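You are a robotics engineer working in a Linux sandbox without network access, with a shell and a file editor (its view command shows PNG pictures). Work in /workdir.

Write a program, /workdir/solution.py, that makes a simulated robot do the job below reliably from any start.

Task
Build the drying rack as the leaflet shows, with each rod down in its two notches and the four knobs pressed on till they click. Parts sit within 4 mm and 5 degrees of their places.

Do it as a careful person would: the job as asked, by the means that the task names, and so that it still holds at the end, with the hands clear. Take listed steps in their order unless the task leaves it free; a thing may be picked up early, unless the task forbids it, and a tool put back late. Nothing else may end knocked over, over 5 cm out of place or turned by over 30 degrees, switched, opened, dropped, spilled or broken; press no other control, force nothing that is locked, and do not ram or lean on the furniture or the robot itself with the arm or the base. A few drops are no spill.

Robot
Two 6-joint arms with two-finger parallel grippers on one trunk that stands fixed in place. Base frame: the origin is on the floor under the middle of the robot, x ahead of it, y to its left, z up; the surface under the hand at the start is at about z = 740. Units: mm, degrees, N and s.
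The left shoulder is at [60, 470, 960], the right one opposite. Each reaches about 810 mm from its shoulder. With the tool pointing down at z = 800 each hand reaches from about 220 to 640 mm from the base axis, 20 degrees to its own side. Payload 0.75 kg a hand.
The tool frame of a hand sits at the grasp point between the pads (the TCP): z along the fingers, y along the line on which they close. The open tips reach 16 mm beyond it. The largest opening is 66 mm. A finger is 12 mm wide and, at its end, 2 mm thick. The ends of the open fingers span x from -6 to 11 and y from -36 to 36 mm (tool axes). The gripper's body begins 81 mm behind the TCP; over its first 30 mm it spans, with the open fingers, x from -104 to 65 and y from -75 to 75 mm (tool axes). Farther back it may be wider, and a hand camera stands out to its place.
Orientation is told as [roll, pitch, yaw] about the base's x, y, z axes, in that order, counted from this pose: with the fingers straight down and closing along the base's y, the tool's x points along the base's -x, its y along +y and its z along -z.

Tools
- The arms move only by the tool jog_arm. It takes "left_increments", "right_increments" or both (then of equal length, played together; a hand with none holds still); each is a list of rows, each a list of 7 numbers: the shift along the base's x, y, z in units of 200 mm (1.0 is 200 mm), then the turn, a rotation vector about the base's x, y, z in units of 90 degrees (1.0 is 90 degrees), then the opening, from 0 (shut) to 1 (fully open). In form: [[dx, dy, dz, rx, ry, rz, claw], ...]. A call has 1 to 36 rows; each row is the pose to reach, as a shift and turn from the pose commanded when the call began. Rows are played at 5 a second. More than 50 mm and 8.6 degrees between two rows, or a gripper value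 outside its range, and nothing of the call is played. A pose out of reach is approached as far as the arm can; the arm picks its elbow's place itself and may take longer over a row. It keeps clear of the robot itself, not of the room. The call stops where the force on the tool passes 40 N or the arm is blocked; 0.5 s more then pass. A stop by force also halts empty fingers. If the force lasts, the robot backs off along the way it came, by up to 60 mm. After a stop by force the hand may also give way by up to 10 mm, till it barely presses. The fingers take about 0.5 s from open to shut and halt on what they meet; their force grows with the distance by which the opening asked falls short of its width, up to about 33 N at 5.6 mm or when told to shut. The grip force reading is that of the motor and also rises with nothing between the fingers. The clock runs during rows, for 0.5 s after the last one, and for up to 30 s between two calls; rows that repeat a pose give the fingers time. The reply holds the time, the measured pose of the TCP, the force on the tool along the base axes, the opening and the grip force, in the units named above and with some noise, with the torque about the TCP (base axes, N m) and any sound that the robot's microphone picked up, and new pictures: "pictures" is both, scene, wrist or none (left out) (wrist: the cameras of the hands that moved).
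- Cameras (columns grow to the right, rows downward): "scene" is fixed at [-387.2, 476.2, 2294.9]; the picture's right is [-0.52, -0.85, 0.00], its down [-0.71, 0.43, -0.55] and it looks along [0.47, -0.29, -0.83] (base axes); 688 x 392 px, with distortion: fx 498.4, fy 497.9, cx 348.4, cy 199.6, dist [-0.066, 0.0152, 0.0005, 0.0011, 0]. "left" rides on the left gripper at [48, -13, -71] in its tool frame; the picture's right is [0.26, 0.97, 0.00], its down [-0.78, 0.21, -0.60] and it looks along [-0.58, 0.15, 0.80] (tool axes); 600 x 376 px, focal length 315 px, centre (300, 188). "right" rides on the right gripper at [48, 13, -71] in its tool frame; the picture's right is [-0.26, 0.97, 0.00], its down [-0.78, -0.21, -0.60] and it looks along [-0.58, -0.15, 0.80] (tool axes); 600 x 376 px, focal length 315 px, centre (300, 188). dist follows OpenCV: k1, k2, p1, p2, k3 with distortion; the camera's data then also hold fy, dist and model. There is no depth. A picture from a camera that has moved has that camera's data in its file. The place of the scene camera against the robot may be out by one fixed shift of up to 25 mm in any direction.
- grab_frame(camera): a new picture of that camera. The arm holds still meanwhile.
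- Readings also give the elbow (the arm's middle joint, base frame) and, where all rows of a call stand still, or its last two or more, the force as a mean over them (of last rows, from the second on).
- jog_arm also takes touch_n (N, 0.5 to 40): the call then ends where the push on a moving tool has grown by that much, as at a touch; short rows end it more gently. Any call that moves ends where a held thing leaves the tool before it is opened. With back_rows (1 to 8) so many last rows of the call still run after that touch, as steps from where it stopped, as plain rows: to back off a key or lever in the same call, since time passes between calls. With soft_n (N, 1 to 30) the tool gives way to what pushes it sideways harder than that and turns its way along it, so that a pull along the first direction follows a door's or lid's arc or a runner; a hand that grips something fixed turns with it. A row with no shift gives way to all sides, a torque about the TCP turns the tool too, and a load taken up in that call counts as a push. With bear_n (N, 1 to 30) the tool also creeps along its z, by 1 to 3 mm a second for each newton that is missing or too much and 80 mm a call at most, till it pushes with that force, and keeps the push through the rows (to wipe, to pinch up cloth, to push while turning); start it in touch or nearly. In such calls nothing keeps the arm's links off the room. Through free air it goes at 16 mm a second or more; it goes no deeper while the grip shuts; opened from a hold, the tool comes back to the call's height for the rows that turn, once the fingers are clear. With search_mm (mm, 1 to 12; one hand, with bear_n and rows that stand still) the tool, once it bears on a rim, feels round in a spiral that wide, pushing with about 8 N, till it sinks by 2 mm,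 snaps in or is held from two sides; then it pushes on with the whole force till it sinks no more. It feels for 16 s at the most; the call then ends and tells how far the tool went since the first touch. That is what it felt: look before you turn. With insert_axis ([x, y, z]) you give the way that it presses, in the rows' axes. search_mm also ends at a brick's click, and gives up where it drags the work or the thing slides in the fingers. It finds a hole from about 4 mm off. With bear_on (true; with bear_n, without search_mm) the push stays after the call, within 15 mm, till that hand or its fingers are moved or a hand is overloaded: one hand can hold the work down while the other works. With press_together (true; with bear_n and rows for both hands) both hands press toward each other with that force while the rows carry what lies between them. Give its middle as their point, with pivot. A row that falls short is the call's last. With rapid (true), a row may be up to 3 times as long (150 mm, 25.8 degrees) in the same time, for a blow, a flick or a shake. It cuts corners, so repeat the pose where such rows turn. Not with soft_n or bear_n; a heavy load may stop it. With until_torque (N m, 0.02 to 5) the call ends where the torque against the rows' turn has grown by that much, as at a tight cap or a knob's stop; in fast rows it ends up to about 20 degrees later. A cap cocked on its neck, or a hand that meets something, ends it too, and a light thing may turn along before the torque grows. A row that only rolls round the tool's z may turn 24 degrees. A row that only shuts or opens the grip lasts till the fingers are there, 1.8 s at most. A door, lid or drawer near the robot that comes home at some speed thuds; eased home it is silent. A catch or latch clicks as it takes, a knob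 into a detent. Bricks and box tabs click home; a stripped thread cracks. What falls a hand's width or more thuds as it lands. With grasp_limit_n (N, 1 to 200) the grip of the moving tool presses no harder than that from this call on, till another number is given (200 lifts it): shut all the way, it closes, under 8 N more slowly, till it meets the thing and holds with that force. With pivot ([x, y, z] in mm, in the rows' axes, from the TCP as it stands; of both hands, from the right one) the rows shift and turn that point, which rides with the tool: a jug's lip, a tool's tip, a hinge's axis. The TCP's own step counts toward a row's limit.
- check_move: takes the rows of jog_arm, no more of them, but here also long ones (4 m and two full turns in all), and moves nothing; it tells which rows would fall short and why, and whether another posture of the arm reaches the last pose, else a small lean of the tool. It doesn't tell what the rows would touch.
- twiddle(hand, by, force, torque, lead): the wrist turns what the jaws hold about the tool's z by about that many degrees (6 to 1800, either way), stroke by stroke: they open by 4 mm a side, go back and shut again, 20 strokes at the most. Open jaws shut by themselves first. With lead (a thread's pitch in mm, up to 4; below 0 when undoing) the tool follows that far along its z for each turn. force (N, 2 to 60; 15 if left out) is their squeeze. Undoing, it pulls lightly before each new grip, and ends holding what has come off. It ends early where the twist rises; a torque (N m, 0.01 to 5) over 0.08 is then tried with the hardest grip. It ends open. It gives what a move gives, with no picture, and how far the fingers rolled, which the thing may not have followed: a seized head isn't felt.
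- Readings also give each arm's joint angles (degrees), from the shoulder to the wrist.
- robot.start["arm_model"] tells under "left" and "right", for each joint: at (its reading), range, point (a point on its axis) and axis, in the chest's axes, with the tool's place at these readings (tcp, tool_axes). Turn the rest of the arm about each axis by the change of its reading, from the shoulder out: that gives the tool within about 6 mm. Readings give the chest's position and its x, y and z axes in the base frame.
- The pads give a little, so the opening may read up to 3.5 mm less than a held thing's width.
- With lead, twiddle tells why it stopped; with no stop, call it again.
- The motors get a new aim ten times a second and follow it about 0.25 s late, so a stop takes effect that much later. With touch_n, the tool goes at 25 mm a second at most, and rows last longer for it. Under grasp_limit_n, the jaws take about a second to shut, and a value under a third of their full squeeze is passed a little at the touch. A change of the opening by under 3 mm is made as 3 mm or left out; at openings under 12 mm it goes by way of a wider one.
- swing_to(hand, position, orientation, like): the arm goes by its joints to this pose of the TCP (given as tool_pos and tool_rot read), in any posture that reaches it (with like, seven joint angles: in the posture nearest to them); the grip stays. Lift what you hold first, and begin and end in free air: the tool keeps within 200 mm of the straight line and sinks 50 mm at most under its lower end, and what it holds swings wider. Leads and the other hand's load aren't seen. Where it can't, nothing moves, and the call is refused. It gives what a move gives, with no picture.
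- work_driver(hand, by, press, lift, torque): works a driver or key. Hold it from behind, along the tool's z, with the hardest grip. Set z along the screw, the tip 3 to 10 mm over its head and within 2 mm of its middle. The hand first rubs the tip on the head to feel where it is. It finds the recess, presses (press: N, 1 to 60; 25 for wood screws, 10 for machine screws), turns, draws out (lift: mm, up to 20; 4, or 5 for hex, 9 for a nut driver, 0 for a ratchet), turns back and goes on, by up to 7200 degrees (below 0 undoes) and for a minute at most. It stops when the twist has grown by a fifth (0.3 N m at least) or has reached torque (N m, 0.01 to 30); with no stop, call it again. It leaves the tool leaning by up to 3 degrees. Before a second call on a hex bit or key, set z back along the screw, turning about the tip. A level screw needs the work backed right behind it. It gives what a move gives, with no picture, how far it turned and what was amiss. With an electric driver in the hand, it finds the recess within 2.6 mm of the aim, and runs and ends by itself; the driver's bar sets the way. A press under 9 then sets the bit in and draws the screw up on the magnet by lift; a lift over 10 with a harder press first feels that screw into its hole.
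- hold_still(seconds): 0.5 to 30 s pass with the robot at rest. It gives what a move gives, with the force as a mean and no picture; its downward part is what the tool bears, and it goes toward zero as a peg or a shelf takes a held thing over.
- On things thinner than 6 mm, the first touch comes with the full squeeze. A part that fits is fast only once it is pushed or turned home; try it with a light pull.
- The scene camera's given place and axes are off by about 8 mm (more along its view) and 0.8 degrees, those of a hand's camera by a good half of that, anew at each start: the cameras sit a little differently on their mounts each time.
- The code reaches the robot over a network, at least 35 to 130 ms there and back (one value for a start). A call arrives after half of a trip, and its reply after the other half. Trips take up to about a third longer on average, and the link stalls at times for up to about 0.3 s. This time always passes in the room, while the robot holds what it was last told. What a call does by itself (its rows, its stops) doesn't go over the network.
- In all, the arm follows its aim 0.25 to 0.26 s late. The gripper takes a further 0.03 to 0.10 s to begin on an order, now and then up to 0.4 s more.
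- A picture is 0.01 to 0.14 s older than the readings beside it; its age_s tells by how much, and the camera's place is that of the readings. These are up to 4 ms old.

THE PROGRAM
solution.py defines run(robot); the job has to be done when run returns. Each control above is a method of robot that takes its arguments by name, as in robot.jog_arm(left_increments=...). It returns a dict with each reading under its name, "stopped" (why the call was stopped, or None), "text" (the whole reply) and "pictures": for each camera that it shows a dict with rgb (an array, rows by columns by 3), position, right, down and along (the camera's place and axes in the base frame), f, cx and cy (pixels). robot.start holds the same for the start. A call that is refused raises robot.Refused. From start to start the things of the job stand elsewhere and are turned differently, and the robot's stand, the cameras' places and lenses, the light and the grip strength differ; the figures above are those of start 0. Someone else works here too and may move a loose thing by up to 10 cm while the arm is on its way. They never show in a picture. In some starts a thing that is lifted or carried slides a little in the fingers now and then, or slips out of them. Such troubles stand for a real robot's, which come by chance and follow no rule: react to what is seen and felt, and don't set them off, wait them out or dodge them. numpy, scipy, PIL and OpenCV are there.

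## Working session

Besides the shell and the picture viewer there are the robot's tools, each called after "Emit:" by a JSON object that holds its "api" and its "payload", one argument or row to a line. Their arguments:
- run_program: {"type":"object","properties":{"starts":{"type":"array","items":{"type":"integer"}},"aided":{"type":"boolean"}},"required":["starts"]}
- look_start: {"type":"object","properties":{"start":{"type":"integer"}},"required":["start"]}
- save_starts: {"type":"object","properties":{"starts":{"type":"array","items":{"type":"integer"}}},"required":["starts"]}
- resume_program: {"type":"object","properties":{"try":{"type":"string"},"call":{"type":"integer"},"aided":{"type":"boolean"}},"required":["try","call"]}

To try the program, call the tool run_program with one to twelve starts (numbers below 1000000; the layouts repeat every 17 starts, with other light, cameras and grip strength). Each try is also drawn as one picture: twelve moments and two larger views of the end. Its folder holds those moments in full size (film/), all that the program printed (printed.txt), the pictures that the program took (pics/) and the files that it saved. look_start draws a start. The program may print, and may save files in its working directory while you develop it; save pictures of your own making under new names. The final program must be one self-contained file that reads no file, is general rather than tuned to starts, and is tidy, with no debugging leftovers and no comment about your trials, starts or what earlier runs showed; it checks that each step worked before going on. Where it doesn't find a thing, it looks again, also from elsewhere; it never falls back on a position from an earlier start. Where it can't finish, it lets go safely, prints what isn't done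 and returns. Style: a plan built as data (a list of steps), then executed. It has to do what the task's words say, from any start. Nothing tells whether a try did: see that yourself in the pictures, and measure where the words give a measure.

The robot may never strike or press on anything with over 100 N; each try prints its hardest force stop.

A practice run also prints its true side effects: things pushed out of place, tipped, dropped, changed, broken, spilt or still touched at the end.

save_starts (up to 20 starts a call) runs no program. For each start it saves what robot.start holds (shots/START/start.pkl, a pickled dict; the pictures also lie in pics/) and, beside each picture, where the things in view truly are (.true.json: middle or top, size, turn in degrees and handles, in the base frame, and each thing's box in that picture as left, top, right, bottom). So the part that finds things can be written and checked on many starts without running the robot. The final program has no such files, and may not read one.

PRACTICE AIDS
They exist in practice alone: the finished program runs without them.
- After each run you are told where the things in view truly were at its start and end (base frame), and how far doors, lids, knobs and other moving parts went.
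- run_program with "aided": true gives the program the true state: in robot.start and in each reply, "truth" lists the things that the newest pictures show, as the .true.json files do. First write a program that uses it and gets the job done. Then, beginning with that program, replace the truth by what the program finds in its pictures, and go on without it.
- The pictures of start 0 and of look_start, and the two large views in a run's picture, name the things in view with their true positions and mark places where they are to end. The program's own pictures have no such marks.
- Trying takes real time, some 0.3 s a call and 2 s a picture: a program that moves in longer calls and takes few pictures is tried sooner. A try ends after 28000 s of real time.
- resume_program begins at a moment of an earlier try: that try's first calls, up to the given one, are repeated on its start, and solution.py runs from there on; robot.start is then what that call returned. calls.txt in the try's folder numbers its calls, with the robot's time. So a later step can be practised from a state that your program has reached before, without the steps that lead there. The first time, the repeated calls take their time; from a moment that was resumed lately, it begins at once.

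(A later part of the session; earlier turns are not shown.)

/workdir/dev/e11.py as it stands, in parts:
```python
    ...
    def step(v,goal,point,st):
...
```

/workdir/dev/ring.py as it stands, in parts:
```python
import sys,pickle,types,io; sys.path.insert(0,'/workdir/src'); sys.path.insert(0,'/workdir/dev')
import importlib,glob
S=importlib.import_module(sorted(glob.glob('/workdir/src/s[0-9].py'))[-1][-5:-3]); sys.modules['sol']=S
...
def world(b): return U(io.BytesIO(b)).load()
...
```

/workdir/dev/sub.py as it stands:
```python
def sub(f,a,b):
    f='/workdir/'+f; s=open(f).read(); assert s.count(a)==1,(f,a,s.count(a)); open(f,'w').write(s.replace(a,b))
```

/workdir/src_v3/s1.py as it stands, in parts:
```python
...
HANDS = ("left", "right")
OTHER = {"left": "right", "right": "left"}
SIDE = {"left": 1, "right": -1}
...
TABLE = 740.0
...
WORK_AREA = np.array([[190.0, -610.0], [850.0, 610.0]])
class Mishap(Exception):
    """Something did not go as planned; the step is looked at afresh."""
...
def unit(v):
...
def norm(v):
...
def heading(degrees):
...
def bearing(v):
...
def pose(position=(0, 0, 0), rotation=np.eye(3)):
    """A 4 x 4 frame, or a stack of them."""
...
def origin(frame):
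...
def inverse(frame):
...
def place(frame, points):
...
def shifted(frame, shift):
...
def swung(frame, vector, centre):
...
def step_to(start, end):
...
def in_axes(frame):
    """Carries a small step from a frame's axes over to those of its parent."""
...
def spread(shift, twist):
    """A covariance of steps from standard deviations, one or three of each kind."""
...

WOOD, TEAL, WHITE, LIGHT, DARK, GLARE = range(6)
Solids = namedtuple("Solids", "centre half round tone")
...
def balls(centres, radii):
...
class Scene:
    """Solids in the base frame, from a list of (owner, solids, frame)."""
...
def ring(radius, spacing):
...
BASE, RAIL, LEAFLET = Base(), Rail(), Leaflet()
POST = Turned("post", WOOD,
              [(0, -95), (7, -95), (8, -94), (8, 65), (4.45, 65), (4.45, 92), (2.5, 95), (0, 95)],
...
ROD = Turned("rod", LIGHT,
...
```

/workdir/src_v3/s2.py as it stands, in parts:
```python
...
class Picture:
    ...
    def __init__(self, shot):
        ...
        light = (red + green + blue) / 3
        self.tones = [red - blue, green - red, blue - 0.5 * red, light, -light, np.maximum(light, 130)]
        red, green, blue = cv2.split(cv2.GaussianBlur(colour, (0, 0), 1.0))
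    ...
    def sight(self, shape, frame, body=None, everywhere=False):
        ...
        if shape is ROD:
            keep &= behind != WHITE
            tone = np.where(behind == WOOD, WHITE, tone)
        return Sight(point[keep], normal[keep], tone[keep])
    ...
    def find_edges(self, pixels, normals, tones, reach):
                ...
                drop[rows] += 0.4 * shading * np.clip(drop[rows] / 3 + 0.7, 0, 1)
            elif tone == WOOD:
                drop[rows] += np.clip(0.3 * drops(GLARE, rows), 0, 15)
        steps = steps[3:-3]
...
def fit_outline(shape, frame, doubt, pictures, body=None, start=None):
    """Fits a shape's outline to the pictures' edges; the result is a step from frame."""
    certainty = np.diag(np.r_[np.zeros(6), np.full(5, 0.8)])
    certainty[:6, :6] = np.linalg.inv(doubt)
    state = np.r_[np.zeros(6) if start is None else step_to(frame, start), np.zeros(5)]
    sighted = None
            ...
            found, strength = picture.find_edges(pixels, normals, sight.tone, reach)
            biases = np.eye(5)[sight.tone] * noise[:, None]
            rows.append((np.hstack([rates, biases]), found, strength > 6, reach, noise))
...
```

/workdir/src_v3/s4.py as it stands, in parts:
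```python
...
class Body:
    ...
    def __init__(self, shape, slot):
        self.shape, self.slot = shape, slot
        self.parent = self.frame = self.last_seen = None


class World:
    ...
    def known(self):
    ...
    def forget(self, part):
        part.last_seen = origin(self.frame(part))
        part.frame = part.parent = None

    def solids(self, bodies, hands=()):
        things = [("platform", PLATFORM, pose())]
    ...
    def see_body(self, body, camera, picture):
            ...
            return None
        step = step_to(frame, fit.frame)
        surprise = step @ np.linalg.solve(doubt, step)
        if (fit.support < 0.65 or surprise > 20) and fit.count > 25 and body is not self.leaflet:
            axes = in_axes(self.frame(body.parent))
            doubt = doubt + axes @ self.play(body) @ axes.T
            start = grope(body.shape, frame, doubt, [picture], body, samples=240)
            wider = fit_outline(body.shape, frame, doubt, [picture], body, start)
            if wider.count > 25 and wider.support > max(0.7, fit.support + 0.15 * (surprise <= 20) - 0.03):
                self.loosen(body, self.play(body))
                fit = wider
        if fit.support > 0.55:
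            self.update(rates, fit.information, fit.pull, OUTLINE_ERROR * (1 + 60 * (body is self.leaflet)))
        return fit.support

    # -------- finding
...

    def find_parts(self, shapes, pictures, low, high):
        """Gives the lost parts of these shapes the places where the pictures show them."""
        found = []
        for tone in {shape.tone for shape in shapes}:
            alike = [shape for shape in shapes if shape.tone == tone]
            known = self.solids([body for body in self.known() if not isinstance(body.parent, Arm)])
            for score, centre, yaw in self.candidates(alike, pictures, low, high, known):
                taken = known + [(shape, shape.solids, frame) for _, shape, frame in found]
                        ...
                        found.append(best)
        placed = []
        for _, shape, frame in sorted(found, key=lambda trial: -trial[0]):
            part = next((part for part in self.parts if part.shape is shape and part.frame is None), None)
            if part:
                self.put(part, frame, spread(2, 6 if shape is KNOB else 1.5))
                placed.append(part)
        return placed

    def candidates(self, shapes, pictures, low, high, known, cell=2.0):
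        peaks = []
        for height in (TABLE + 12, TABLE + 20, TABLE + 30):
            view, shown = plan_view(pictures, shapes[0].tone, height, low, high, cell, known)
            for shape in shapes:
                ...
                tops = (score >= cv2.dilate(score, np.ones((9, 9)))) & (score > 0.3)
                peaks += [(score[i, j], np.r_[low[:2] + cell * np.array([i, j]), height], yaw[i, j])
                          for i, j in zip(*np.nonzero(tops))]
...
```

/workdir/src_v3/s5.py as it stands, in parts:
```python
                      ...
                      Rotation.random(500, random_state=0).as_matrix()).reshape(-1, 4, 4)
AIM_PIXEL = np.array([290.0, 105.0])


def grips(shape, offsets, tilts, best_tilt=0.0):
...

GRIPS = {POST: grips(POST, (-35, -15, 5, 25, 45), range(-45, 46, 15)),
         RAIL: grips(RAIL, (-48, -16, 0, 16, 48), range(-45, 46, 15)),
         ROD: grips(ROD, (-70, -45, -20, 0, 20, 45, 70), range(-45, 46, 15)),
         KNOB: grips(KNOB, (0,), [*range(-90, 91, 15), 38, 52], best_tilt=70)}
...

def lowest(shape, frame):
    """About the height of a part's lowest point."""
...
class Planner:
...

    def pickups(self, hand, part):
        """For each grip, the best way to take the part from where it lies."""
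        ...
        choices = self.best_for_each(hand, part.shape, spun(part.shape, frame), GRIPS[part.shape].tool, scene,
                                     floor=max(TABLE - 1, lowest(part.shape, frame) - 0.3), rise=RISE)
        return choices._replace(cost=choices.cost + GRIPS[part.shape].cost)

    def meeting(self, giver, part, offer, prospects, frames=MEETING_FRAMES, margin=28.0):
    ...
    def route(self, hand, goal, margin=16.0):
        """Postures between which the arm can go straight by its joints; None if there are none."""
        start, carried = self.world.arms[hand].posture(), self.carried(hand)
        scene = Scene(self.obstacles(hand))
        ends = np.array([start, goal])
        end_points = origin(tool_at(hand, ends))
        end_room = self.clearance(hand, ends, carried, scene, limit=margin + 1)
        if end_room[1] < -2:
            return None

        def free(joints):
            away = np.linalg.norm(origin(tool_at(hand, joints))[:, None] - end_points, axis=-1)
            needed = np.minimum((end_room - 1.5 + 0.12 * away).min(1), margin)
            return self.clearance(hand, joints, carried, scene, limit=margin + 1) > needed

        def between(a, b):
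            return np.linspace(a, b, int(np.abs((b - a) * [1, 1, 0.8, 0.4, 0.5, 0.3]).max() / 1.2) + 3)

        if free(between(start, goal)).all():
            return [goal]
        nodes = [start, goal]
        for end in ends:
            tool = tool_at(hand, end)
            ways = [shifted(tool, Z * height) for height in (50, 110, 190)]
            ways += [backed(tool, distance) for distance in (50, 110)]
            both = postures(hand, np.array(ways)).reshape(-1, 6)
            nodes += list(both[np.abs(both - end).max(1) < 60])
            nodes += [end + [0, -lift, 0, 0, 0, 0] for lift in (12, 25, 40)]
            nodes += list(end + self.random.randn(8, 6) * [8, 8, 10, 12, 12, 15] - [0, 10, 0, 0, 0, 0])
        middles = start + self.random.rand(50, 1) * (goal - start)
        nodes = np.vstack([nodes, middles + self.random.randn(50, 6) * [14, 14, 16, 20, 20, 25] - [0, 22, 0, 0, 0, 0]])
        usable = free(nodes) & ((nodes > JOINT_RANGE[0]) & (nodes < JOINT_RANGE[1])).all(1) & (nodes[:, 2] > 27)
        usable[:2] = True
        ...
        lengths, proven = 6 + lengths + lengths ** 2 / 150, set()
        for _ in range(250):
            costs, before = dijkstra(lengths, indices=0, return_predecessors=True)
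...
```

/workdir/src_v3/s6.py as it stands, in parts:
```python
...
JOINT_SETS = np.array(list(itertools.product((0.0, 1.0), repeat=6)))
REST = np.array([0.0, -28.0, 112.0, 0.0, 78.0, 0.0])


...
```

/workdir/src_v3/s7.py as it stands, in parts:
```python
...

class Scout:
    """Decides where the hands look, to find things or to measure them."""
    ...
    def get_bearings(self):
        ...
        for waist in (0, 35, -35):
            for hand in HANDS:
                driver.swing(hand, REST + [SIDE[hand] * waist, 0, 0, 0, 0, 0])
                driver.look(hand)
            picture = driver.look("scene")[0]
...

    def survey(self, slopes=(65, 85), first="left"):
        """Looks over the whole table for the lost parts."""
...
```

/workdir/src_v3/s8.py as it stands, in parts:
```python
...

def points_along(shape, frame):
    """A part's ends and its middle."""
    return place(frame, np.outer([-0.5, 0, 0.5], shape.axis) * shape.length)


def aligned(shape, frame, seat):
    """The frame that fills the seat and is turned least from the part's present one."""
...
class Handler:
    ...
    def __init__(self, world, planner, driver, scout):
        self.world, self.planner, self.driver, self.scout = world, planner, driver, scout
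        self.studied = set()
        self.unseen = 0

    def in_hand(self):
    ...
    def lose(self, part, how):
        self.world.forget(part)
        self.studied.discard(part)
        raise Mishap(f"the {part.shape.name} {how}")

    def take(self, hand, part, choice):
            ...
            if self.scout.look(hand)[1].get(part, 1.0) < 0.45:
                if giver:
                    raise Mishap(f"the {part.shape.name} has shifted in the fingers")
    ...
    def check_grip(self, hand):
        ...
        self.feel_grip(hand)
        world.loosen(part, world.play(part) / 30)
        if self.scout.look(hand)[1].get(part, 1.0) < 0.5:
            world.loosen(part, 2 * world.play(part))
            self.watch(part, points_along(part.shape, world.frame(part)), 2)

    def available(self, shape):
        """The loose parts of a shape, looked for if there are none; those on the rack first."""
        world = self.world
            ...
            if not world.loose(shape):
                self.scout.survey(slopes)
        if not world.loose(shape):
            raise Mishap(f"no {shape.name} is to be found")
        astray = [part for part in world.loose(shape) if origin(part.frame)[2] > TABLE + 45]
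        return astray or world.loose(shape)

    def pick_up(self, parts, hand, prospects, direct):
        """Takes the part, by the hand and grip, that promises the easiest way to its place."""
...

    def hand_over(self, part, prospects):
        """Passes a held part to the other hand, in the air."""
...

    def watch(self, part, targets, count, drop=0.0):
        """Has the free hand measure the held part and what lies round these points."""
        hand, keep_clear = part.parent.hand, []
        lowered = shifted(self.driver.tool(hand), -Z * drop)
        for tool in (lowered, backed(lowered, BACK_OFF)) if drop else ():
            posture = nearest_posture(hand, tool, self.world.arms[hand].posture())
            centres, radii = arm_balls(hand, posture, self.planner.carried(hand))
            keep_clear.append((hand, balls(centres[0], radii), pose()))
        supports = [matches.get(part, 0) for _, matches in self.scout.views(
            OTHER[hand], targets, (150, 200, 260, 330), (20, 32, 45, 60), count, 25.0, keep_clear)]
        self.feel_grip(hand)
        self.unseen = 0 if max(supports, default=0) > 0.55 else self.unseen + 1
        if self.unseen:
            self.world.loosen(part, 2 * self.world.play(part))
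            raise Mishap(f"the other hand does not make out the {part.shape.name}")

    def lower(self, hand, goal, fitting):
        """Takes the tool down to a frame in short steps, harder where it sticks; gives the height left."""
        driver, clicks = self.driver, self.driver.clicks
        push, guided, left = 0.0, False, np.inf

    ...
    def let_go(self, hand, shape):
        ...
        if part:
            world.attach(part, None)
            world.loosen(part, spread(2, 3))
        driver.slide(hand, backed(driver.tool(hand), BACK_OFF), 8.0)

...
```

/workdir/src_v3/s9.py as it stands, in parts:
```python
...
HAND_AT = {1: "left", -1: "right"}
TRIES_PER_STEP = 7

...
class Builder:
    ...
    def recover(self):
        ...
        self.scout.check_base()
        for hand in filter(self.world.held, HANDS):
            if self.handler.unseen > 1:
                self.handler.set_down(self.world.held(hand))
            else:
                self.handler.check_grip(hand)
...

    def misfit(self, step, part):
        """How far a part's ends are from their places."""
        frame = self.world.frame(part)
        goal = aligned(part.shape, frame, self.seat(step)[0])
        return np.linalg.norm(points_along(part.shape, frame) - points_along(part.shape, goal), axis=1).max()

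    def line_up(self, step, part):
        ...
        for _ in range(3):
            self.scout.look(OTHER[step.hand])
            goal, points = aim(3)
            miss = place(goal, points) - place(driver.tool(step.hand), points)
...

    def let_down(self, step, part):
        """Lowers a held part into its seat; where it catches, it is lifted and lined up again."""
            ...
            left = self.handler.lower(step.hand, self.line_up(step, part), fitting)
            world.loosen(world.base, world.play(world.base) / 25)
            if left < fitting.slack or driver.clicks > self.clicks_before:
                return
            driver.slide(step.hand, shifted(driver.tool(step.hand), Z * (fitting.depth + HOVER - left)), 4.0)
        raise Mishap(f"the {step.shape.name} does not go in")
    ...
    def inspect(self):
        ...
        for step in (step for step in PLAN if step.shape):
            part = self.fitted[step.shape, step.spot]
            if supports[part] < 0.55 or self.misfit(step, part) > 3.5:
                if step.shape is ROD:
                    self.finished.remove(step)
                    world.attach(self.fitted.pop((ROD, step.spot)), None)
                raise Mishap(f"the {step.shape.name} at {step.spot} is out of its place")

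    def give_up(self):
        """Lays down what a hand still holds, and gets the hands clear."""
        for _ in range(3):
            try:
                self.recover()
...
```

View /workdir/pics/ov.png

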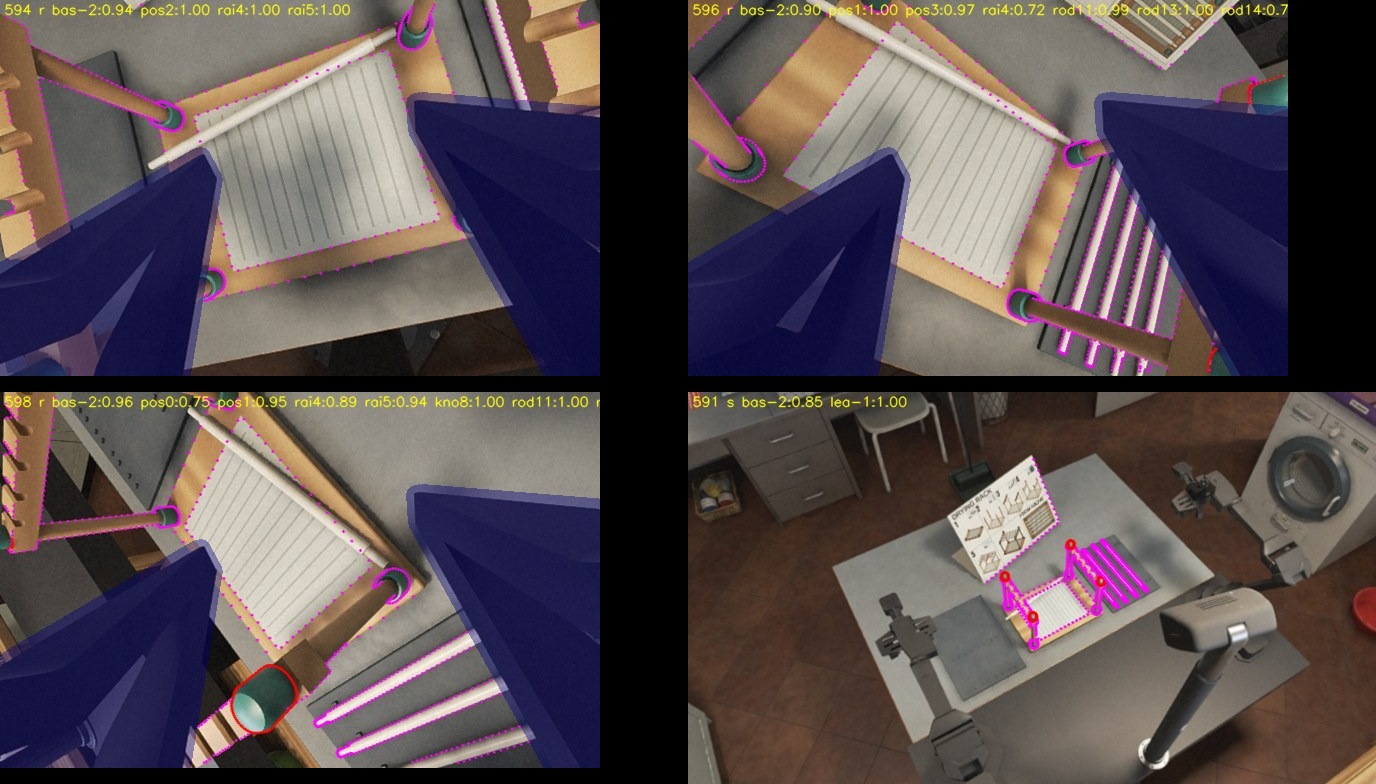

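```bash
cd /workdir && cat > dev/t9.py <<'EOF'
import sys,glob,re; sys.path.insert(0,'/workdir/dev')
from ring import *
np.set_printoptions(precision=1,suppress=True,linewidth=200)
rows=[]
for run,n in (('017_start0',556),('017_start0',589),('017_start0',748),('017_start1',608),('017_start1',842),('017_start4',622),('017_start15',697),('017_start15',737)):
    out=[]
    for k,(name,wb,shot) in ring(run,n).items():
        if name=='scene': continue
        w=world(wb); pic=w.develop(name,shot); w.see_fingers(name,pic)
        for p in w.known():
            if p.shape is not S.ROD or S.norm(S.origin(w.frame(p)-pic.frame))>500: continue
            fr,rates=w.relative(p,w.cameras[name]); doubt=rates@w.doubt@rates.T+S.OUTLINE_ERROR
            f=S.fit_outline(S.ROD,fr,doubt,[pic],p)
            if f.count<18: continue
            fa=[S.fit_outline(S.ROD,fr@S.pose(d),doubt,[pic],p).support for d in ((0,0,15),(0,0,-15),(14,0,0),(0,14,0))]
            held=isinstance(p.parent,S.Arm)
            rows.append((held,f.support,*fa))
            if held: out.append(f"{k}{name[0]}:{f.support:.2f}")
    print(run,n,' '.join(out))
r=np.array(rows,float); print(len(r),'true mean',r[:,1].mean().round(3),'p10',np.percentile(r[:,1],10).round(2),'false axial >.65',(r[:,2:4]>.65).mean().round(3),'false side >.65',(r[:,4:]>.65).mean().round(3),'side>.45',(r[:,4:]>.45).mean().round(3))
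EOF
python3 dev/t9.py
python3 - <<'EOF'
import sys; sys.path.insert(0,'/workdir/dev')
from sub import sub
sub('/workdir/src/s1.py','WOOD, TEAL, WHITE, LIGHT, DARK, GLARE = range(6)','WOOD, TEAL, WHITE, LIGHT, DARK, SHADED, GLARE = range(7)')
sub('/workdir/src/s2.py','self.tones = [red - blue, green - red, blue - 0.5 * red, light, -light, np.maximum(light, 130)]','self.tones = [red - blue, green - red, blue - 0.5 * red, light, -light, light, np.maximum(light, 130)]')
sub('/workdir/src/s2.py','''            keep &= behind != WHITE
            tone = np.where(behind == WOOD, WHITE, tone)''','''            tone = np.where(behind == WOOD, WHITE, SHADED)''')
sub('/workdir/src/s2.py','''            elif tone == WOOD:
''','''            elif tone == SHADED:
                # A white rod in the gripper's shadow may be darker than what lies behind it.
                drop[rows] = np.maximum(drop[rows], -0.7 * drop[rows])
            elif tone == WOOD:
''')
sub('/workdir/src/s2.py','np.full(5, 0.8)','np.full(GLARE, 0.8)')
sub('/workdir/src/s2.py','step_to(frame, start), np.zeros(5)]','step_to(frame, start), np.zeros(GLARE)]')
sub('/workdir/src/s2.py','np.eye(5)[sight.tone]','np.eye(GLARE)[sight.tone]')
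EOF
python3 dev/t9.py
```

```text
017_start0 556 555r:0.29
017_start0 589 563r:0.35 565l:0.28 568l:0.25 571l:0.14
017_start0 748 725r:1.00 728r:0.80 730l:0.81 732l:0.91 735l:0.83 737l:0.87
017_start1 608 568l:0.95 575r:0.91 577l:0.95 579l:0.81 582l:0.79 589l:0.71 596r:0.95 598l:0.84 600l:0.94 603l:0.90
017_start1 842 796r:0.98 798l:0.84 800l:0.78 803l:0.73 809r:1.00 811l:0.77 813l:1.00 816l:1.00 823l:1.00 830l:1.00
017_start4 622 592l:0.72 594l:0.57 597l:0.65 602l:0.39 605l:0.97
017_start15 697 671l:0.98 673l:0.68 676l:0.80 696r:1.00
017_start15 737 708l:1.00 711l:0.93
169 true mean 0.893 p10 0.71 false axial >.65 0.393 false side >.65 0.047 side>.45 0.148
017_start0 556 555r:0.29
017_start0 589 563r:0.35 565l:0.28 568l:0.25 571l:0.14
017_start0 748 725r:1.00 728r:0.80 730l:0.81 732l:0.91 735l:0.83 737l:0.87
017_start1 608 568l:0.95 575r:0.91 577l:0.95 579l:0.81 582l:0.79 589l:0.71 596r:0.95 598l:0.84 600l:0.94 603l:0.90
017_start1 842 796r:0.98 798l:0.84 800l:0.78 803l:0.73 809r:1.00 811l:0.77 813l:1.00 816l:1.00 823l:1.00 830l:1.00
017_start4 622 592l:0.72 594l:0.57 597l:0.65 602l:0.39 605l:0.97
017_start15 697 671l:0.98 673l:0.68 676l:0.80 696r:1.00
017_start15 737 708l:1.00 711l:0.93
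169 true mean 0.893 p10 0.71 false axial >.65 0.393 false side >.65 0.047 side>.45 0.148Traceback (most recent call last):
  File "<stdin>", line 3, in <module>
  File "/workdir/dev/sub.py", line 2, in sub
    f='/workdir/'+f; s=open(f).read(); assert s.count(a)==1,(f,a,s.count(a)); open(f,'w').write(s.replace(a,b))
                       ~~~~^^^
FileNotFoundError: [Errno 2] No such file or directory: '/workdir//workdir/src/s1.py'
```

```bash
cd /workdir && python3 - <<'EOF'
import sys; sys.path.insert(0,'/workdir/dev')
from sub import sub
sub('src/s1.py','WOOD, TEAL, WHITE, LIGHT, DARK, GLARE = range(6)','WOOD, TEAL, WHITE, LIGHT, DARK, SHADED, GLARE = range(7)')
sub('src/s2.py','self.tones = [red - blue, green - red, blue - 0.5 * red, light, -light, np.maximum(light, 130)]','self.tones = [red - blue, green - red, blue - 0.5 * red, light, -light, light, np.maximum(light, 130)]')
sub('src/s2.py','''            keep &= behind != WHITE
            tone = np.where(behind == WOOD, WHITE, tone)''','''            tone = np.where(behind == WOOD, WHITE, SHADED)''')
sub('src/s2.py','''            elif tone == WOOD:
''','''            elif tone == SHADED:
                # A white rod in the gripper's shadow may be darker than what lies behind it.
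                drop[rows] = np.maximum(drop[rows], -0.7 * drop[rows])
            elif tone == WOOD:
''')
sub('src/s2.py','np.full(5, 0.8)','np.full(GLARE, 0.8)')
sub('src/s2.py','step_to(frame, start), np.zeros(5)]','step_to(frame, start), np.zeros(GLARE)]')
sub('src/s2.py','np.eye(5)[sight.tone]','np.eye(GLARE)[sight.tone]')
EOF
python3 dev/t9.py;  python3 dev/ov.py 017_start4 592 594 597 602 cols=2 sc=1
```

```text
017_start0 556 555r:0.82
017_start0 589 563r:0.40 565l:0.27 568l:0.35 571l:0.16
017_start0 748 725r:1.00 728r:0.96 730l:0.83 732l:0.91 735l:0.83 737l:0.88
017_start1 608 568l:0.96 575r:1.00 577l:0.96 579l:0.85 582l:0.78 589l:0.71 596r:0.97 598l:0.87 600l:0.98 603l:0.93
017_start1 842 796r:0.98 798l:0.83 800l:0.80 803l:0.82 809r:1.00 811l:0.81 813l:0.86 816l:0.89 823l:0.85 830l:0.86
017_start4 622 592l:0.79 594l:0.57 597l:0.65 602l:0.39 605l:0.97
017_start15 697 671l:0.98 673l:0.80 676l:0.93 696r:1.00
017_start15 737 708l:1.00 711l:0.94
172 true mean 0.901 p10 0.79 false axial >.65 0.442 false side >.65 0.084 side>.45 0.288
```

View /workdir/pics/ov.png

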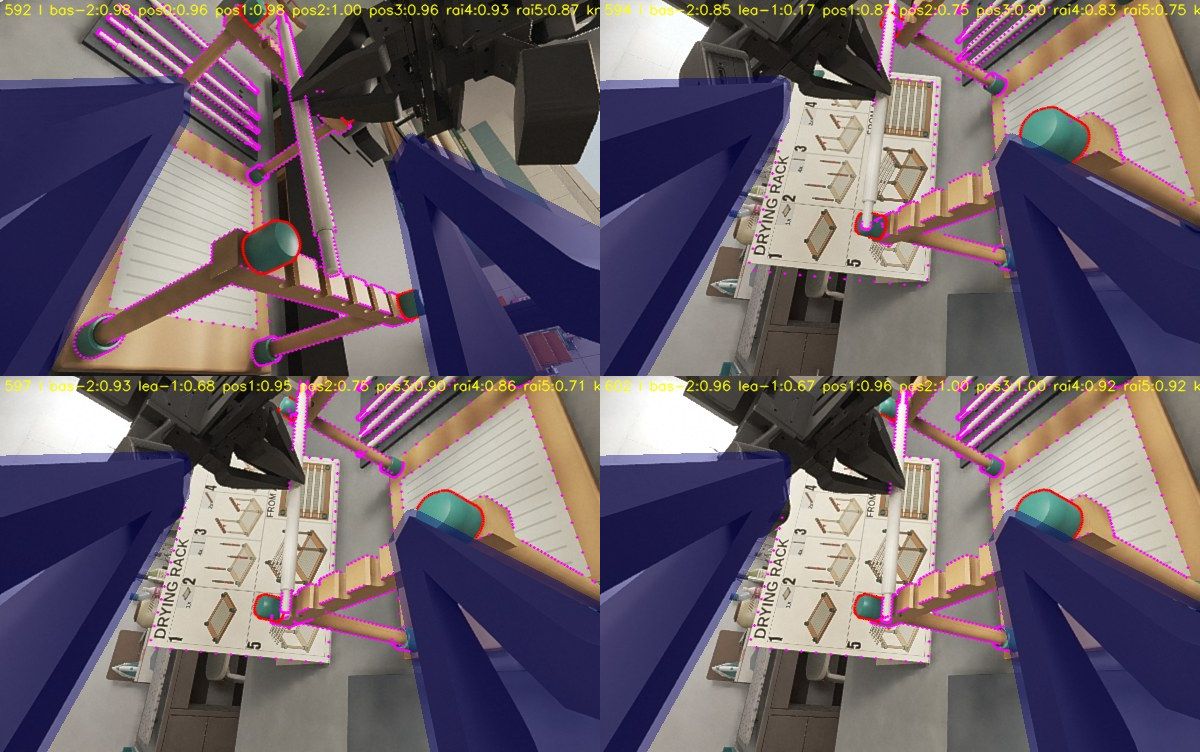

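```bash
cd /workdir && python3 - <<'EOF'
import sys; sys.path.insert(0,'/workdir/dev')
from sub import sub
# ---- s4
sub('src/s4.py','''        step = step_to(frame, fit.frame)
        surprise = step @ np.linalg.solve(doubt, step)
        if (fit.support < 0.65 or surprise > 20) and fit.count > 25 and body is not self.leaflet:
            axes = in_axes(self.frame(body.parent))
            doubt = doubt + axes @ self.play(body) @ axes.T
            start = grope(body.shape, frame, doubt, [picture], body, samples=240)
            wider = fit_outline(body.shape, frame, doubt, [picture], body, start)
            if wider.count > 25 and wider.support > max(0.7, fit.support + 0.15 * (surprise <= 20) - 0.03):
                self.loosen(body, self.play(body))
                fit = wider
''','''        step = step_to(frame, fit.frame)
        surprising = step @ np.linalg.solve(doubt, step) > 20
        if (fit.support < 0.65 or surprising) and fit.count > 25 and body is not self.leaflet:
            axes = in_axes(self.frame(body.parent))
            watched = isinstance(body.parent, Arm) and body.parent is not camera.parent
            for play in (self.play(body), 6 * self.play(body))[:1 + watched]:
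                wide = doubt + axes @ play @ axes.T
                start = grope(body.shape, frame, wide, [picture], body, samples=240)
                wider = fit_outline(body.shape, frame, wide, [picture], body, start)
                if wider.count > 25 and wider.support > max(0.72, fit.support + (-0.03 if surprising else 0.12)):
                    self.loosen(body, play)
                    fit = wider
                    break
''')
sub('src/s4.py','''    def find_parts(self, shapes, pictures, low, high):
        """Gives the lost parts of these shapes the places where the pictures show them."""
        found = []
''','''    def find_parts(self, shapes, pictures, low, high, level=TABLE):
        """The shapes and frames of unknown parts that lie about at this level, the clearest first."""
        found = []
        low, high = np.maximum(low[:2], WORK_AREA[0]), np.minimum(high[:2], WORK_AREA[1])
''')
sub('src/s4.py','self.candidates(alike, pictures, low, high, known):','self.candidates(alike, pictures, low, high, level, known):')
sub('src/s4.py','''        placed = []
        for _, shape, frame in sorted(found, key=lambda trial: -trial[0]):
            part = next((part for part in self.parts if part.shape is shape and part.frame is None), None)
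            if part:
                self.put(part, frame, spread(2, 6 if shape is KNOB else 1.5))
                placed.append(part)
        return placed

    def candidates(self, shapes, pictures, low, high, known, cell=2.0):
        peaks = []
        for height in (TABLE + 12, TABLE + 20, TABLE + 30):
''','''        return [trial[1:] for trial in sorted(found, key=lambda trial: -trial[0])]

    def candidates(self, shapes, pictures, low, high, level, known, cell=2.0):
        peaks = []
        for height in (level + 12, level + 20, level + 30):
''')
sub('src/s4.py','np.r_[low[:2] + cell * np.array([i, j]), height]','np.r_[low + cell * np.array([i, j]), height]')
sub('src/s4.py','''        self.parent = self.frame = self.last_seen = None
''','''        self.parent = self.frame = self.last_seen = None
        self.astray = self.studied = False
''')
sub('src/s4.py','''        part.frame = part.parent = None
''','''        part.frame = part.parent = None
        part.studied = False
''')
# ---- s5
sub('src/s5.py','grips(POST, (-35, -15, 5, 25, 45),','grips(POST, (-70, -35, -15, 5, 25, 45),')
sub('src/s5.py','grips(RAIL, (-48, -16, 0, 16, 48),','grips(RAIL, (-80, -48, -16, 0, 16, 48, 80),')
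sub('src/s5.py','grips(ROD, (-70, -45, -20, 0, 20, 45, 70),','grips(ROD, (-105, -70, -45, -20, 0, 20, 45, 70, 105),')
sub('src/s5.py','def pickups(self, hand, part):','def pickups(self, hand, part, margin):')
sub('src/s5.py','''                                     floor=max(TABLE - 1, lowest(part.shape, frame) - 0.3), rise=RISE)
        return choices._replace(cost=choices.cost + GRIPS[part.shape].cost)
''','''                                     floor=max(TABLE - 2, lowest(part.shape, frame) + margin - 1.8),
                                     rise=RISE, margin=margin)
        return choices._replace(cost=choices.cost + GRIPS[part.shape].cost)

    def way_out(self, hand, part, choice):
        """Whether a part that is taken like this can then be carried away."""
        in_hand = inverse(choice.tool) @ self.world.frame(part)
        carried = np.vstack([gripper_balls(2 * part.shape.radius), part_balls(part.shape, in_hand)])
        start = nearest_posture(hand, shifted(choice.tool, Z * RISE), choice.joints)
        scene = Scene(self.obstacles(hand, other_arm=False, without=[part]))
        return self.connect(hand, start, REST, carried, scene, 8.0) is not None
''')
sub('src/s5.py','''AIM_PIXEL = np.array([290.0, 105.0])
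''','''AIM_PIXEL = np.array([290.0, 105.0])
REST = np.array([0.0, -28.0, 112.0, 0.0, 78.0, 0.0])
''')
sub('src/s6.py','''REST = np.array([0.0, -28.0, 112.0, 0.0, 78.0, 0.0])
''','')
sub('src/s5.py','''        """Postures between which the arm can go straight by its joints; None if there are none."""
        start, carried = self.world.arms[hand].posture(), self.carried(hand)
        scene = Scene(self.obstacles(hand))
        ends = np.array([start, goal])
''','''        """Postures between which the arm can go straight by its joints; None if there are none."""
        start, scene = self.world.arms[hand].posture(), Scene(self.obstacles(hand))
        routes = (self.connect(hand, start, goal, self.carried(hand), scene, margin) for _ in range(3))
        return next(filter(None, routes), None)

    def detours(self, hand, end, carried):
        """Postures round one end of a route: above, behind, along what is carried, and at random."""
        tool = tool_at(hand, end)
        ways = [shifted(tool, Z * height) for height in (50, 110, 190)]
        ways += [backed(tool, distance) for distance in (50, 110)]
        held = place(tool, carried[len(gripper_balls(0)):, :3])
        if len(held) > 1:
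            level = unit((held[-1] - held[0]) * [1, 1, 0])
            ways += [shifted(tool, level * distance + Z * height)
                     for distance in np.arange(-300, 301, 50) for height in (0, 70)]
            ways += [shifted(swung(tool, Z * 35 * yaw, held.mean(0)), np.array([35 * x, 35 * y, 70 * abs(z)]))
                     for yaw, x, y, z in self.random.randn(40, 4)]
        both = postures(hand, np.array(ways)).reshape(-1, 6)
        return np.vstack([both[np.abs(both - end).max(1) < 100], end - np.outer([12, 25, 40], np.eye(6)[1]),
                          end + self.random.randn(8, 6) * [8, 8, 10, 12, 12, 15] - [0, 10, 0, 0, 0, 0]])

    def connect(self, hand, start, goal, carried, scene, margin):
        ends = np.array([start, goal])
''')
sub('src/s5.py','''        nodes = [start, goal]
        for end in ends:
            tool = tool_at(hand, end)
            ways = [shifted(tool, Z * height) for height in (50, 110, 190)]
            ways += [backed(tool, distance) for distance in (50, 110)]
            both = postures(hand, np.array(ways)).reshape(-1, 6)
            nodes += list(both[np.abs(both - end).max(1) < 60])
            nodes += [end + [0, -lift, 0, 0, 0, 0] for lift in (12, 25, 40)]
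            nodes += list(end + self.random.randn(8, 6) * [8, 8, 10, 12, 12, 15] - [0, 10, 0, 0, 0, 0])
        middles = start + self.random.rand(50, 1) * (goal - start)
        nodes = np.vstack([nodes, middles + self.random.randn(50, 6) * [14, 14, 16, 20, 20, 25] - [0, 22, 0, 0, 0, 0]])
''','''        middles = start + self.random.rand(50, 1) * (goal - start) - [0, 22, 0, 0, 0, 0]
        middles += self.random.randn(50, 6) * [14, 14, 16, 20, 20, 25]
        nodes = np.vstack([ends, middles] + [self.detours(hand, end, carried) for end in ends])
''')
sub('src/s5.py','for _ in range(250):','for _ in range(500):')
# ---- s7
s=open('/workdir/src/s7.py').read()
i=s.index('    def survey(self')
s=s[:i]+'''    def adopt(self, found, astray):
        """Gives lost parts the places that were found; one that is astray must stand a closer look."""
        for shape, frame in found:
            part = next((part for part in self.world.parts if part.shape is shape and part.frame is None), None)
            if part:
                self.world.put(part, frame, spread(2, 6 if shape is KNOB else 1.5))
                if astray:
                    self.study(part)
                part.last_seen, part.astray = None, astray

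    def survey(self, slopes=(65, 85), first="left", astray=False):
        """Looks over the whole table for the lost parts."""
        for hand in (first, OTHER[first]):
            if self.world.held(hand) or not self.lost():
                continue
            self.rest(OTHER[hand])
            pictures = []
            for x, y in ((310, 100), (490, 100), (660, 100), (680, 290), (500, 290), (310, 290),
                         (310, 480), (490, 480), (660, 480)):
                targets = [(x + dx, SIDE[hand] * y + dy, TABLE + 20) for dx in (-95, 0, 95) for dy in (-95, 0, 95)]
                pictures += [picture for picture, _ in self.views(hand, targets, (290, 350), slopes, 1, 40.0)]
            low, high = WORK_AREA.copy()
            (low if hand == "left" else high)[1] = -150 * SIDE[hand]
            self.adopt(self.world.find_parts(self.lost(), pictures, low, high), astray)
            self.rest(hand)

    def look_round(self, shape, spot, level, radius=130.0):
        """Looks for a lost part round a spot, on the table or on top of the rack."""
        centre = np.r_[spot[:2], level + 20]
        hand = self.nearer_hand(centre)
        hand = OTHER[hand] if self.world.held(hand) else hand
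        targets = [centre] + [centre + 0.8 * radius * heading(a) for a in range(0, 360, 45)]
        pictures = [picture for picture, _ in self.views(hand, targets, (260, 330), (40, 55, 70, 85), 4, 35.0)]
        self.adopt(self.world.find_parts([shape], pictures, centre - 2 * radius, centre + 2 * radius, level), True)
        self.rest(hand)

    def look_for_lost(self):
        """Looks for each newly lost part round its last place, and then everywhere."""
        for part in self.world.parts:
            spot, part.last_seen = part.last_seen, None
            if part.frame is None and spot is not None:
                over_rack = part.shape is not POST and spot[2] > RACK_TOP and norm(
                    (spot - origin(self.world.base.frame))[:2]) < 250
                for level in (RACK_TOP, TABLE) if over_rack and part.shape is ROD else (TABLE,):
                    if part.shape in self.lost():
                        self.look_round(part.shape, spot, level)
                self.survey(first=self.nearer_hand(spot), astray=True)

    def study(self, part):
        """Looks at a loose part from close by, to tell how it lies; forgets it if it is not there."""
        world, shape, centre = self.world, part.shape, origin(part.frame)
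        hand = self.nearer_hand(centre)
        hand = OTHER[hand] if world.held(hand) else hand
        self.rest(OTHER[hand])
        if shape is KNOB:
            targets, distances = [centre + 14 * heading(a) + 5 * Z for a in (0, 120, 240)], (135, 170, 220)
        else:
            targets, distances = points_along(shape, part.frame), (200, 250, 310)
        world.put(part, part.frame, spread(2, 8 if shape is KNOB else 2))
        pictures = [picture for picture, _ in self.views(hand, targets, distances, (35, 50, 65), 2)]
        part.studied = True
        if pictures:
            yaw = bearing(part.frame[:3, :3] @ shape.axis)
            support, _, frame = world.try_part(shape, origin(part.frame), yaw, pictures, part)
            world.put(part, frame, spread(1, 3 if shape is KNOB else 1))
            if support < 0.55:
                world.forget(part)
'''
s=s.replace('''                over_rack = part.shape is not POST and spot[2] > RACK_TOP and norm(
                    (spot - origin(self.world.base.frame))[:2]) < 250
                for level in (RACK_TOP, TABLE) if over_rack and part.shape is ROD else (TABLE,):
''','''                over_rack = spot[2] > RACK_TOP and norm((spot - origin(self.world.base.frame))[:2]) < 250
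                for level in (RACK_TOP, TABLE) if over_rack and part.shape is ROD else (TABLE,):
''')
s=s.replace('''class Scout:''','''RACK_TOP = TABLE + 180


class Scout:''')
open('/workdir/src/s7.py','w').write(s)
# ---- s8
sub('src/s8.py','''def points_along(shape, frame):
    """A part's ends and its middle."""
    return place(frame, np.outer([-0.5, 0, 0.5], shape.axis) * shape.length)


''','')
sub('src/s5.py','''def lowest(shape, frame):''','''def points_along(shape, frame):
    """A part's ends and its middle."""
    return place(frame, np.outer([-0.5, 0, 0.5], shape.axis) * shape.length)


def lowest(shape, frame):''')
sub('src/s8.py','''        self.studied = set()
''','')
sub('src/s8.py','''        self.world.forget(part)
        self.studied.discard(part)
''','''        self.world.forget(part)
''')
sub('src/s8.py','''        self.studied.discard(part)
        if giver:''','''        if giver:''')
sub('src/s8.py','''        world.loosen(part, world.play(part) / 30)
        if self.scout.look(hand)[1].get(part, 1.0) < 0.5:
            world.loosen(part, 2 * world.play(part))
            self.watch(part, points_along(part.shape, world.frame(part)), 2)
''','''        world.loosen(part, world.play(part) / 30)
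        self.scout.look(hand)
''')
sub('src/s8.py','''looked for if there are none; those on the rack first."""''','''looked for if there are none; those astray come first."""''')
sub('src/s8.py','self.scout.survey(slopes)','self.scout.survey(slopes, astray=True)')
sub('src/s8.py','''        astray = [part for part in world.loose(shape) if origin(part.frame)[2] > TABLE + 45]
        return astray or world.loose(shape)
''','''        return [part for part in world.loose(shape) if part.astray] or world.loose(shape)
''')
s=open('/workdir/src/s8.py').read()
i=s.index('    def pick_up('); j=s.index('    def hand_over(')
s=s[:i]+'''    def options(self, parts, prospects):
        """The ways to pick one of these parts up: the roomy ones first, and of those the cheapest."""
        for margin in (1.5, -1.5):
            options = []
            for part, picker in itertools.product(parts, HANDS):
                choices = self.planner.pickups(picker, part, margin)
                costs = choices.cost + prospects[picker] + norm(origin(part.frame) - SHOULDER[picker]) / 1000
                options += [(part, picker, grip, Choice(costs[grip], choices.tool[grip], choices.joints[grip]))
                            for grip in cheapest(costs, 24 // len(parts))]
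            yield from sorted(options, key=lambda option: option[3].cost)[:30]

    def pick_up(self, parts, hand, prospects, direct):
        """Takes the part, by the hand and grip, that promises the easiest way to its place."""
        for part, picker, grip, choice in self.options(parts, prospects):
            if part.shape is KNOB and not part.studied:
                self.scout.study(part)
                self.scout.look_for_lost()
                return
            passed = picker != hand or direct[grip] > prospects[hand][grip]
            if self.planner.way_out(picker, part, choice) and (not passed or self.planner.meeting(
                    picker, part, GRIPS[part.shape].tool[grip], prospects[OTHER[picker]])):
                self.scout.rest(OTHER[picker])
                self.take(picker, part, choice)
                return
        self.lose(parts[0], "lies where no hand can get hold of it")

'''+s[j:]
i=s.index('    def watch('); j=s.index('    def lower(')
s=s[:i]+'''    def watch(self, part, targets, count, drop=0.0):
        """Has the free hand look at these points till the held part matches so many times in a row."""
        hand, keep_clear, matched = part.parent.hand, [], 0
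        lowered = shifted(self.driver.tool(hand), -Z * drop)
        for tool in (lowered, backed(lowered, BACK_OFF)) if drop else ():
            posture = nearest_posture(hand, tool, self.world.arms[hand].posture())
            centres, radii = arm_balls(hand, posture, self.planner.carried(hand))
            keep_clear.append((hand, balls(centres[0], radii), pose()))
        for _, matches in self.scout.views(OTHER[hand], targets, (150, 200, 260, 330), (20, 32, 45, 60),
                                           count + 4, 25.0, keep_clear):
            self.feel_grip(hand)
            if part in matches:
                matched = matched + 1 if matches[part] > 0.62 else 0
            if matched == count:
                self.unseen = 0
                return
        self.unseen += 1
        raise Mishap(f"the other hand does not make out the {part.shape.name}")

'''+s[j:]
open('/workdir/src/s8.py','w').write(s)
sub('src/s8.py','''        self.unseen = 0
        if self.scout.look(hand)[1].get(part, 0) < 0.6:''','''        self.unseen, part.studied = 0, False
        if self.scout.look(hand)[1].get(part, 0) < 0.6:''')
# ---- s9
sub('src/s9.py','''        for hand in HANDS:
            self.handler.feel_grip(hand)
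''','''        for hand in filter(self.world.held, HANDS):
            if not self.handler.holds(hand):
                self.world.forget(self.world.held(hand))
''')
sub('src/s9.py','''    def misfit(self, step, part):
        """How far a part's ends are from their places."""
        frame = self.world.frame(part)
        goal = aligned(part.shape, frame, self.seat(step)[0])
        return np.linalg.norm(points_along(part.shape, frame) - points_along(part.shape, goal), axis=1).max()
''','''    def offsets(self, step, part):
        """The ways from their places to a part's ends and middle."""
        frame = self.world.frame(part)
        return points_along(part.shape, frame) - points_along(
            part.shape, aligned(part.shape, frame, self.seat(step)[0]))

    def misfit(self, step, part):
        return np.linalg.norm(self.offsets(step, part), axis=1).max()
''')
sub('src/s9.py','''            self.scout.look(OTHER[step.hand])
            goal, points = aim(3)''','''            if self.scout.look(OTHER[step.hand])[1].get(part, 1.0) < 0.45:
                raise Mishap(f"the {step.shape.name} has shifted in the fingers")
            goal, points = aim(3)''')
sub('src/s9.py','''    def let_down(self, step, part):''','''    def ease_in(self, step, rod):
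        """Slides a rod whose shoulder has landed on a rail off it; gives the height left."""
        world, driver = self.world, self.driver
        for tries_left in (3, 2, 1, 0):
            world.loosen(rod, world.play(rod) / 10)
            self.scout.look(OTHER[step.hand])
            first, middle, last = self.offsets(step, rod)[:, 2]
            if max(first, last) < FITTINGS[ROD].slack or not tries_left:
                return max(first, last)
            way = world.frame(rod)[:3, 2] * np.sign(first - last)
            driver.slide(step.hand, shifted(driver.tool(step.hand), 1.6 * way), 0.8)
            self.handler.lower(step.hand, shifted(driver.tool(step.hand), -Z * middle), FITTINGS[ROD])

    def let_down(self, step, part):''')
sub('src/s9.py','''            world.loosen(world.base, world.play(world.base) / 25)
''','''            world.loosen(world.base, world.play(world.base) / 25)
            if step.shape is ROD:
                left = self.ease_in(step, part)
''')
sub('src/s9.py','''            world.attach(part, None)
            raise Mishap(f"the {step.shape.name} does not sit right")''','''            world.attach(part, None)
            part.astray = True
            raise Mishap(f"the {step.shape.name} does not sit right")''')
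sub('src/s9.py','''            part = self.fitted[step.shape, step.spot]
            if supports[part] < 0.55 or self.misfit(step, part) > 3.5:
                if step.shape is ROD:
                    self.finished.remove(step)
                    world.attach(self.fitted.pop((ROD, step.spot)), None)
                raise Mishap''','''            part = self.fitted[step.shape, step.spot]
            if supports[part] < 0.6:
                points = points_along(step.shape, self.seat(step)[0])
                for _, matches in self.scout.views(step.hand, points, (200, 260, 330), (20, 35, 50), 2, 35.0):
                    supports |= Counter(matches)
                self.scout.rest(step.hand)
            if supports[part] < 0.55 or self.misfit(step, part) > 3.5:
                if step.shape is ROD:
                    self.finished.remove(step)
                    world.forget(self.fitted.pop((ROD, step.spot)))
                raise Mishap''')
sub('src/s9.py','TRIES_PER_STEP = 7','TRIES_PER_STEP = 8')
EOF
python3 dev/build.py final && python3 -c "import solution"; grep -n "studied\|study" src/*.py dev/hooks.py | cut -c1-140
```

```text
2291 lines
src/s4.py:37:        self.astray = self.studied = False
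src/s4.py:152:        part.studied = False
src/s7.py:101:                    self.study(part)
src/s7.py:141:    def study(self, part):
src/s7.py:153:        part.studied = True
src/s8.py:122:            if part.shape is KNOB and not part.studied:
src/s8.py:123:                self.scout.study(part)
src/s8.py:268:        self.unseen, part.studied = 0, False
dev/hooks.py:63:_wrap(Scout,'study_knob',None,lambda s,r,dt,k: L('STUDIED',_f(origin(k.frame)),_f(k.frame[:3,2]*10)))
```

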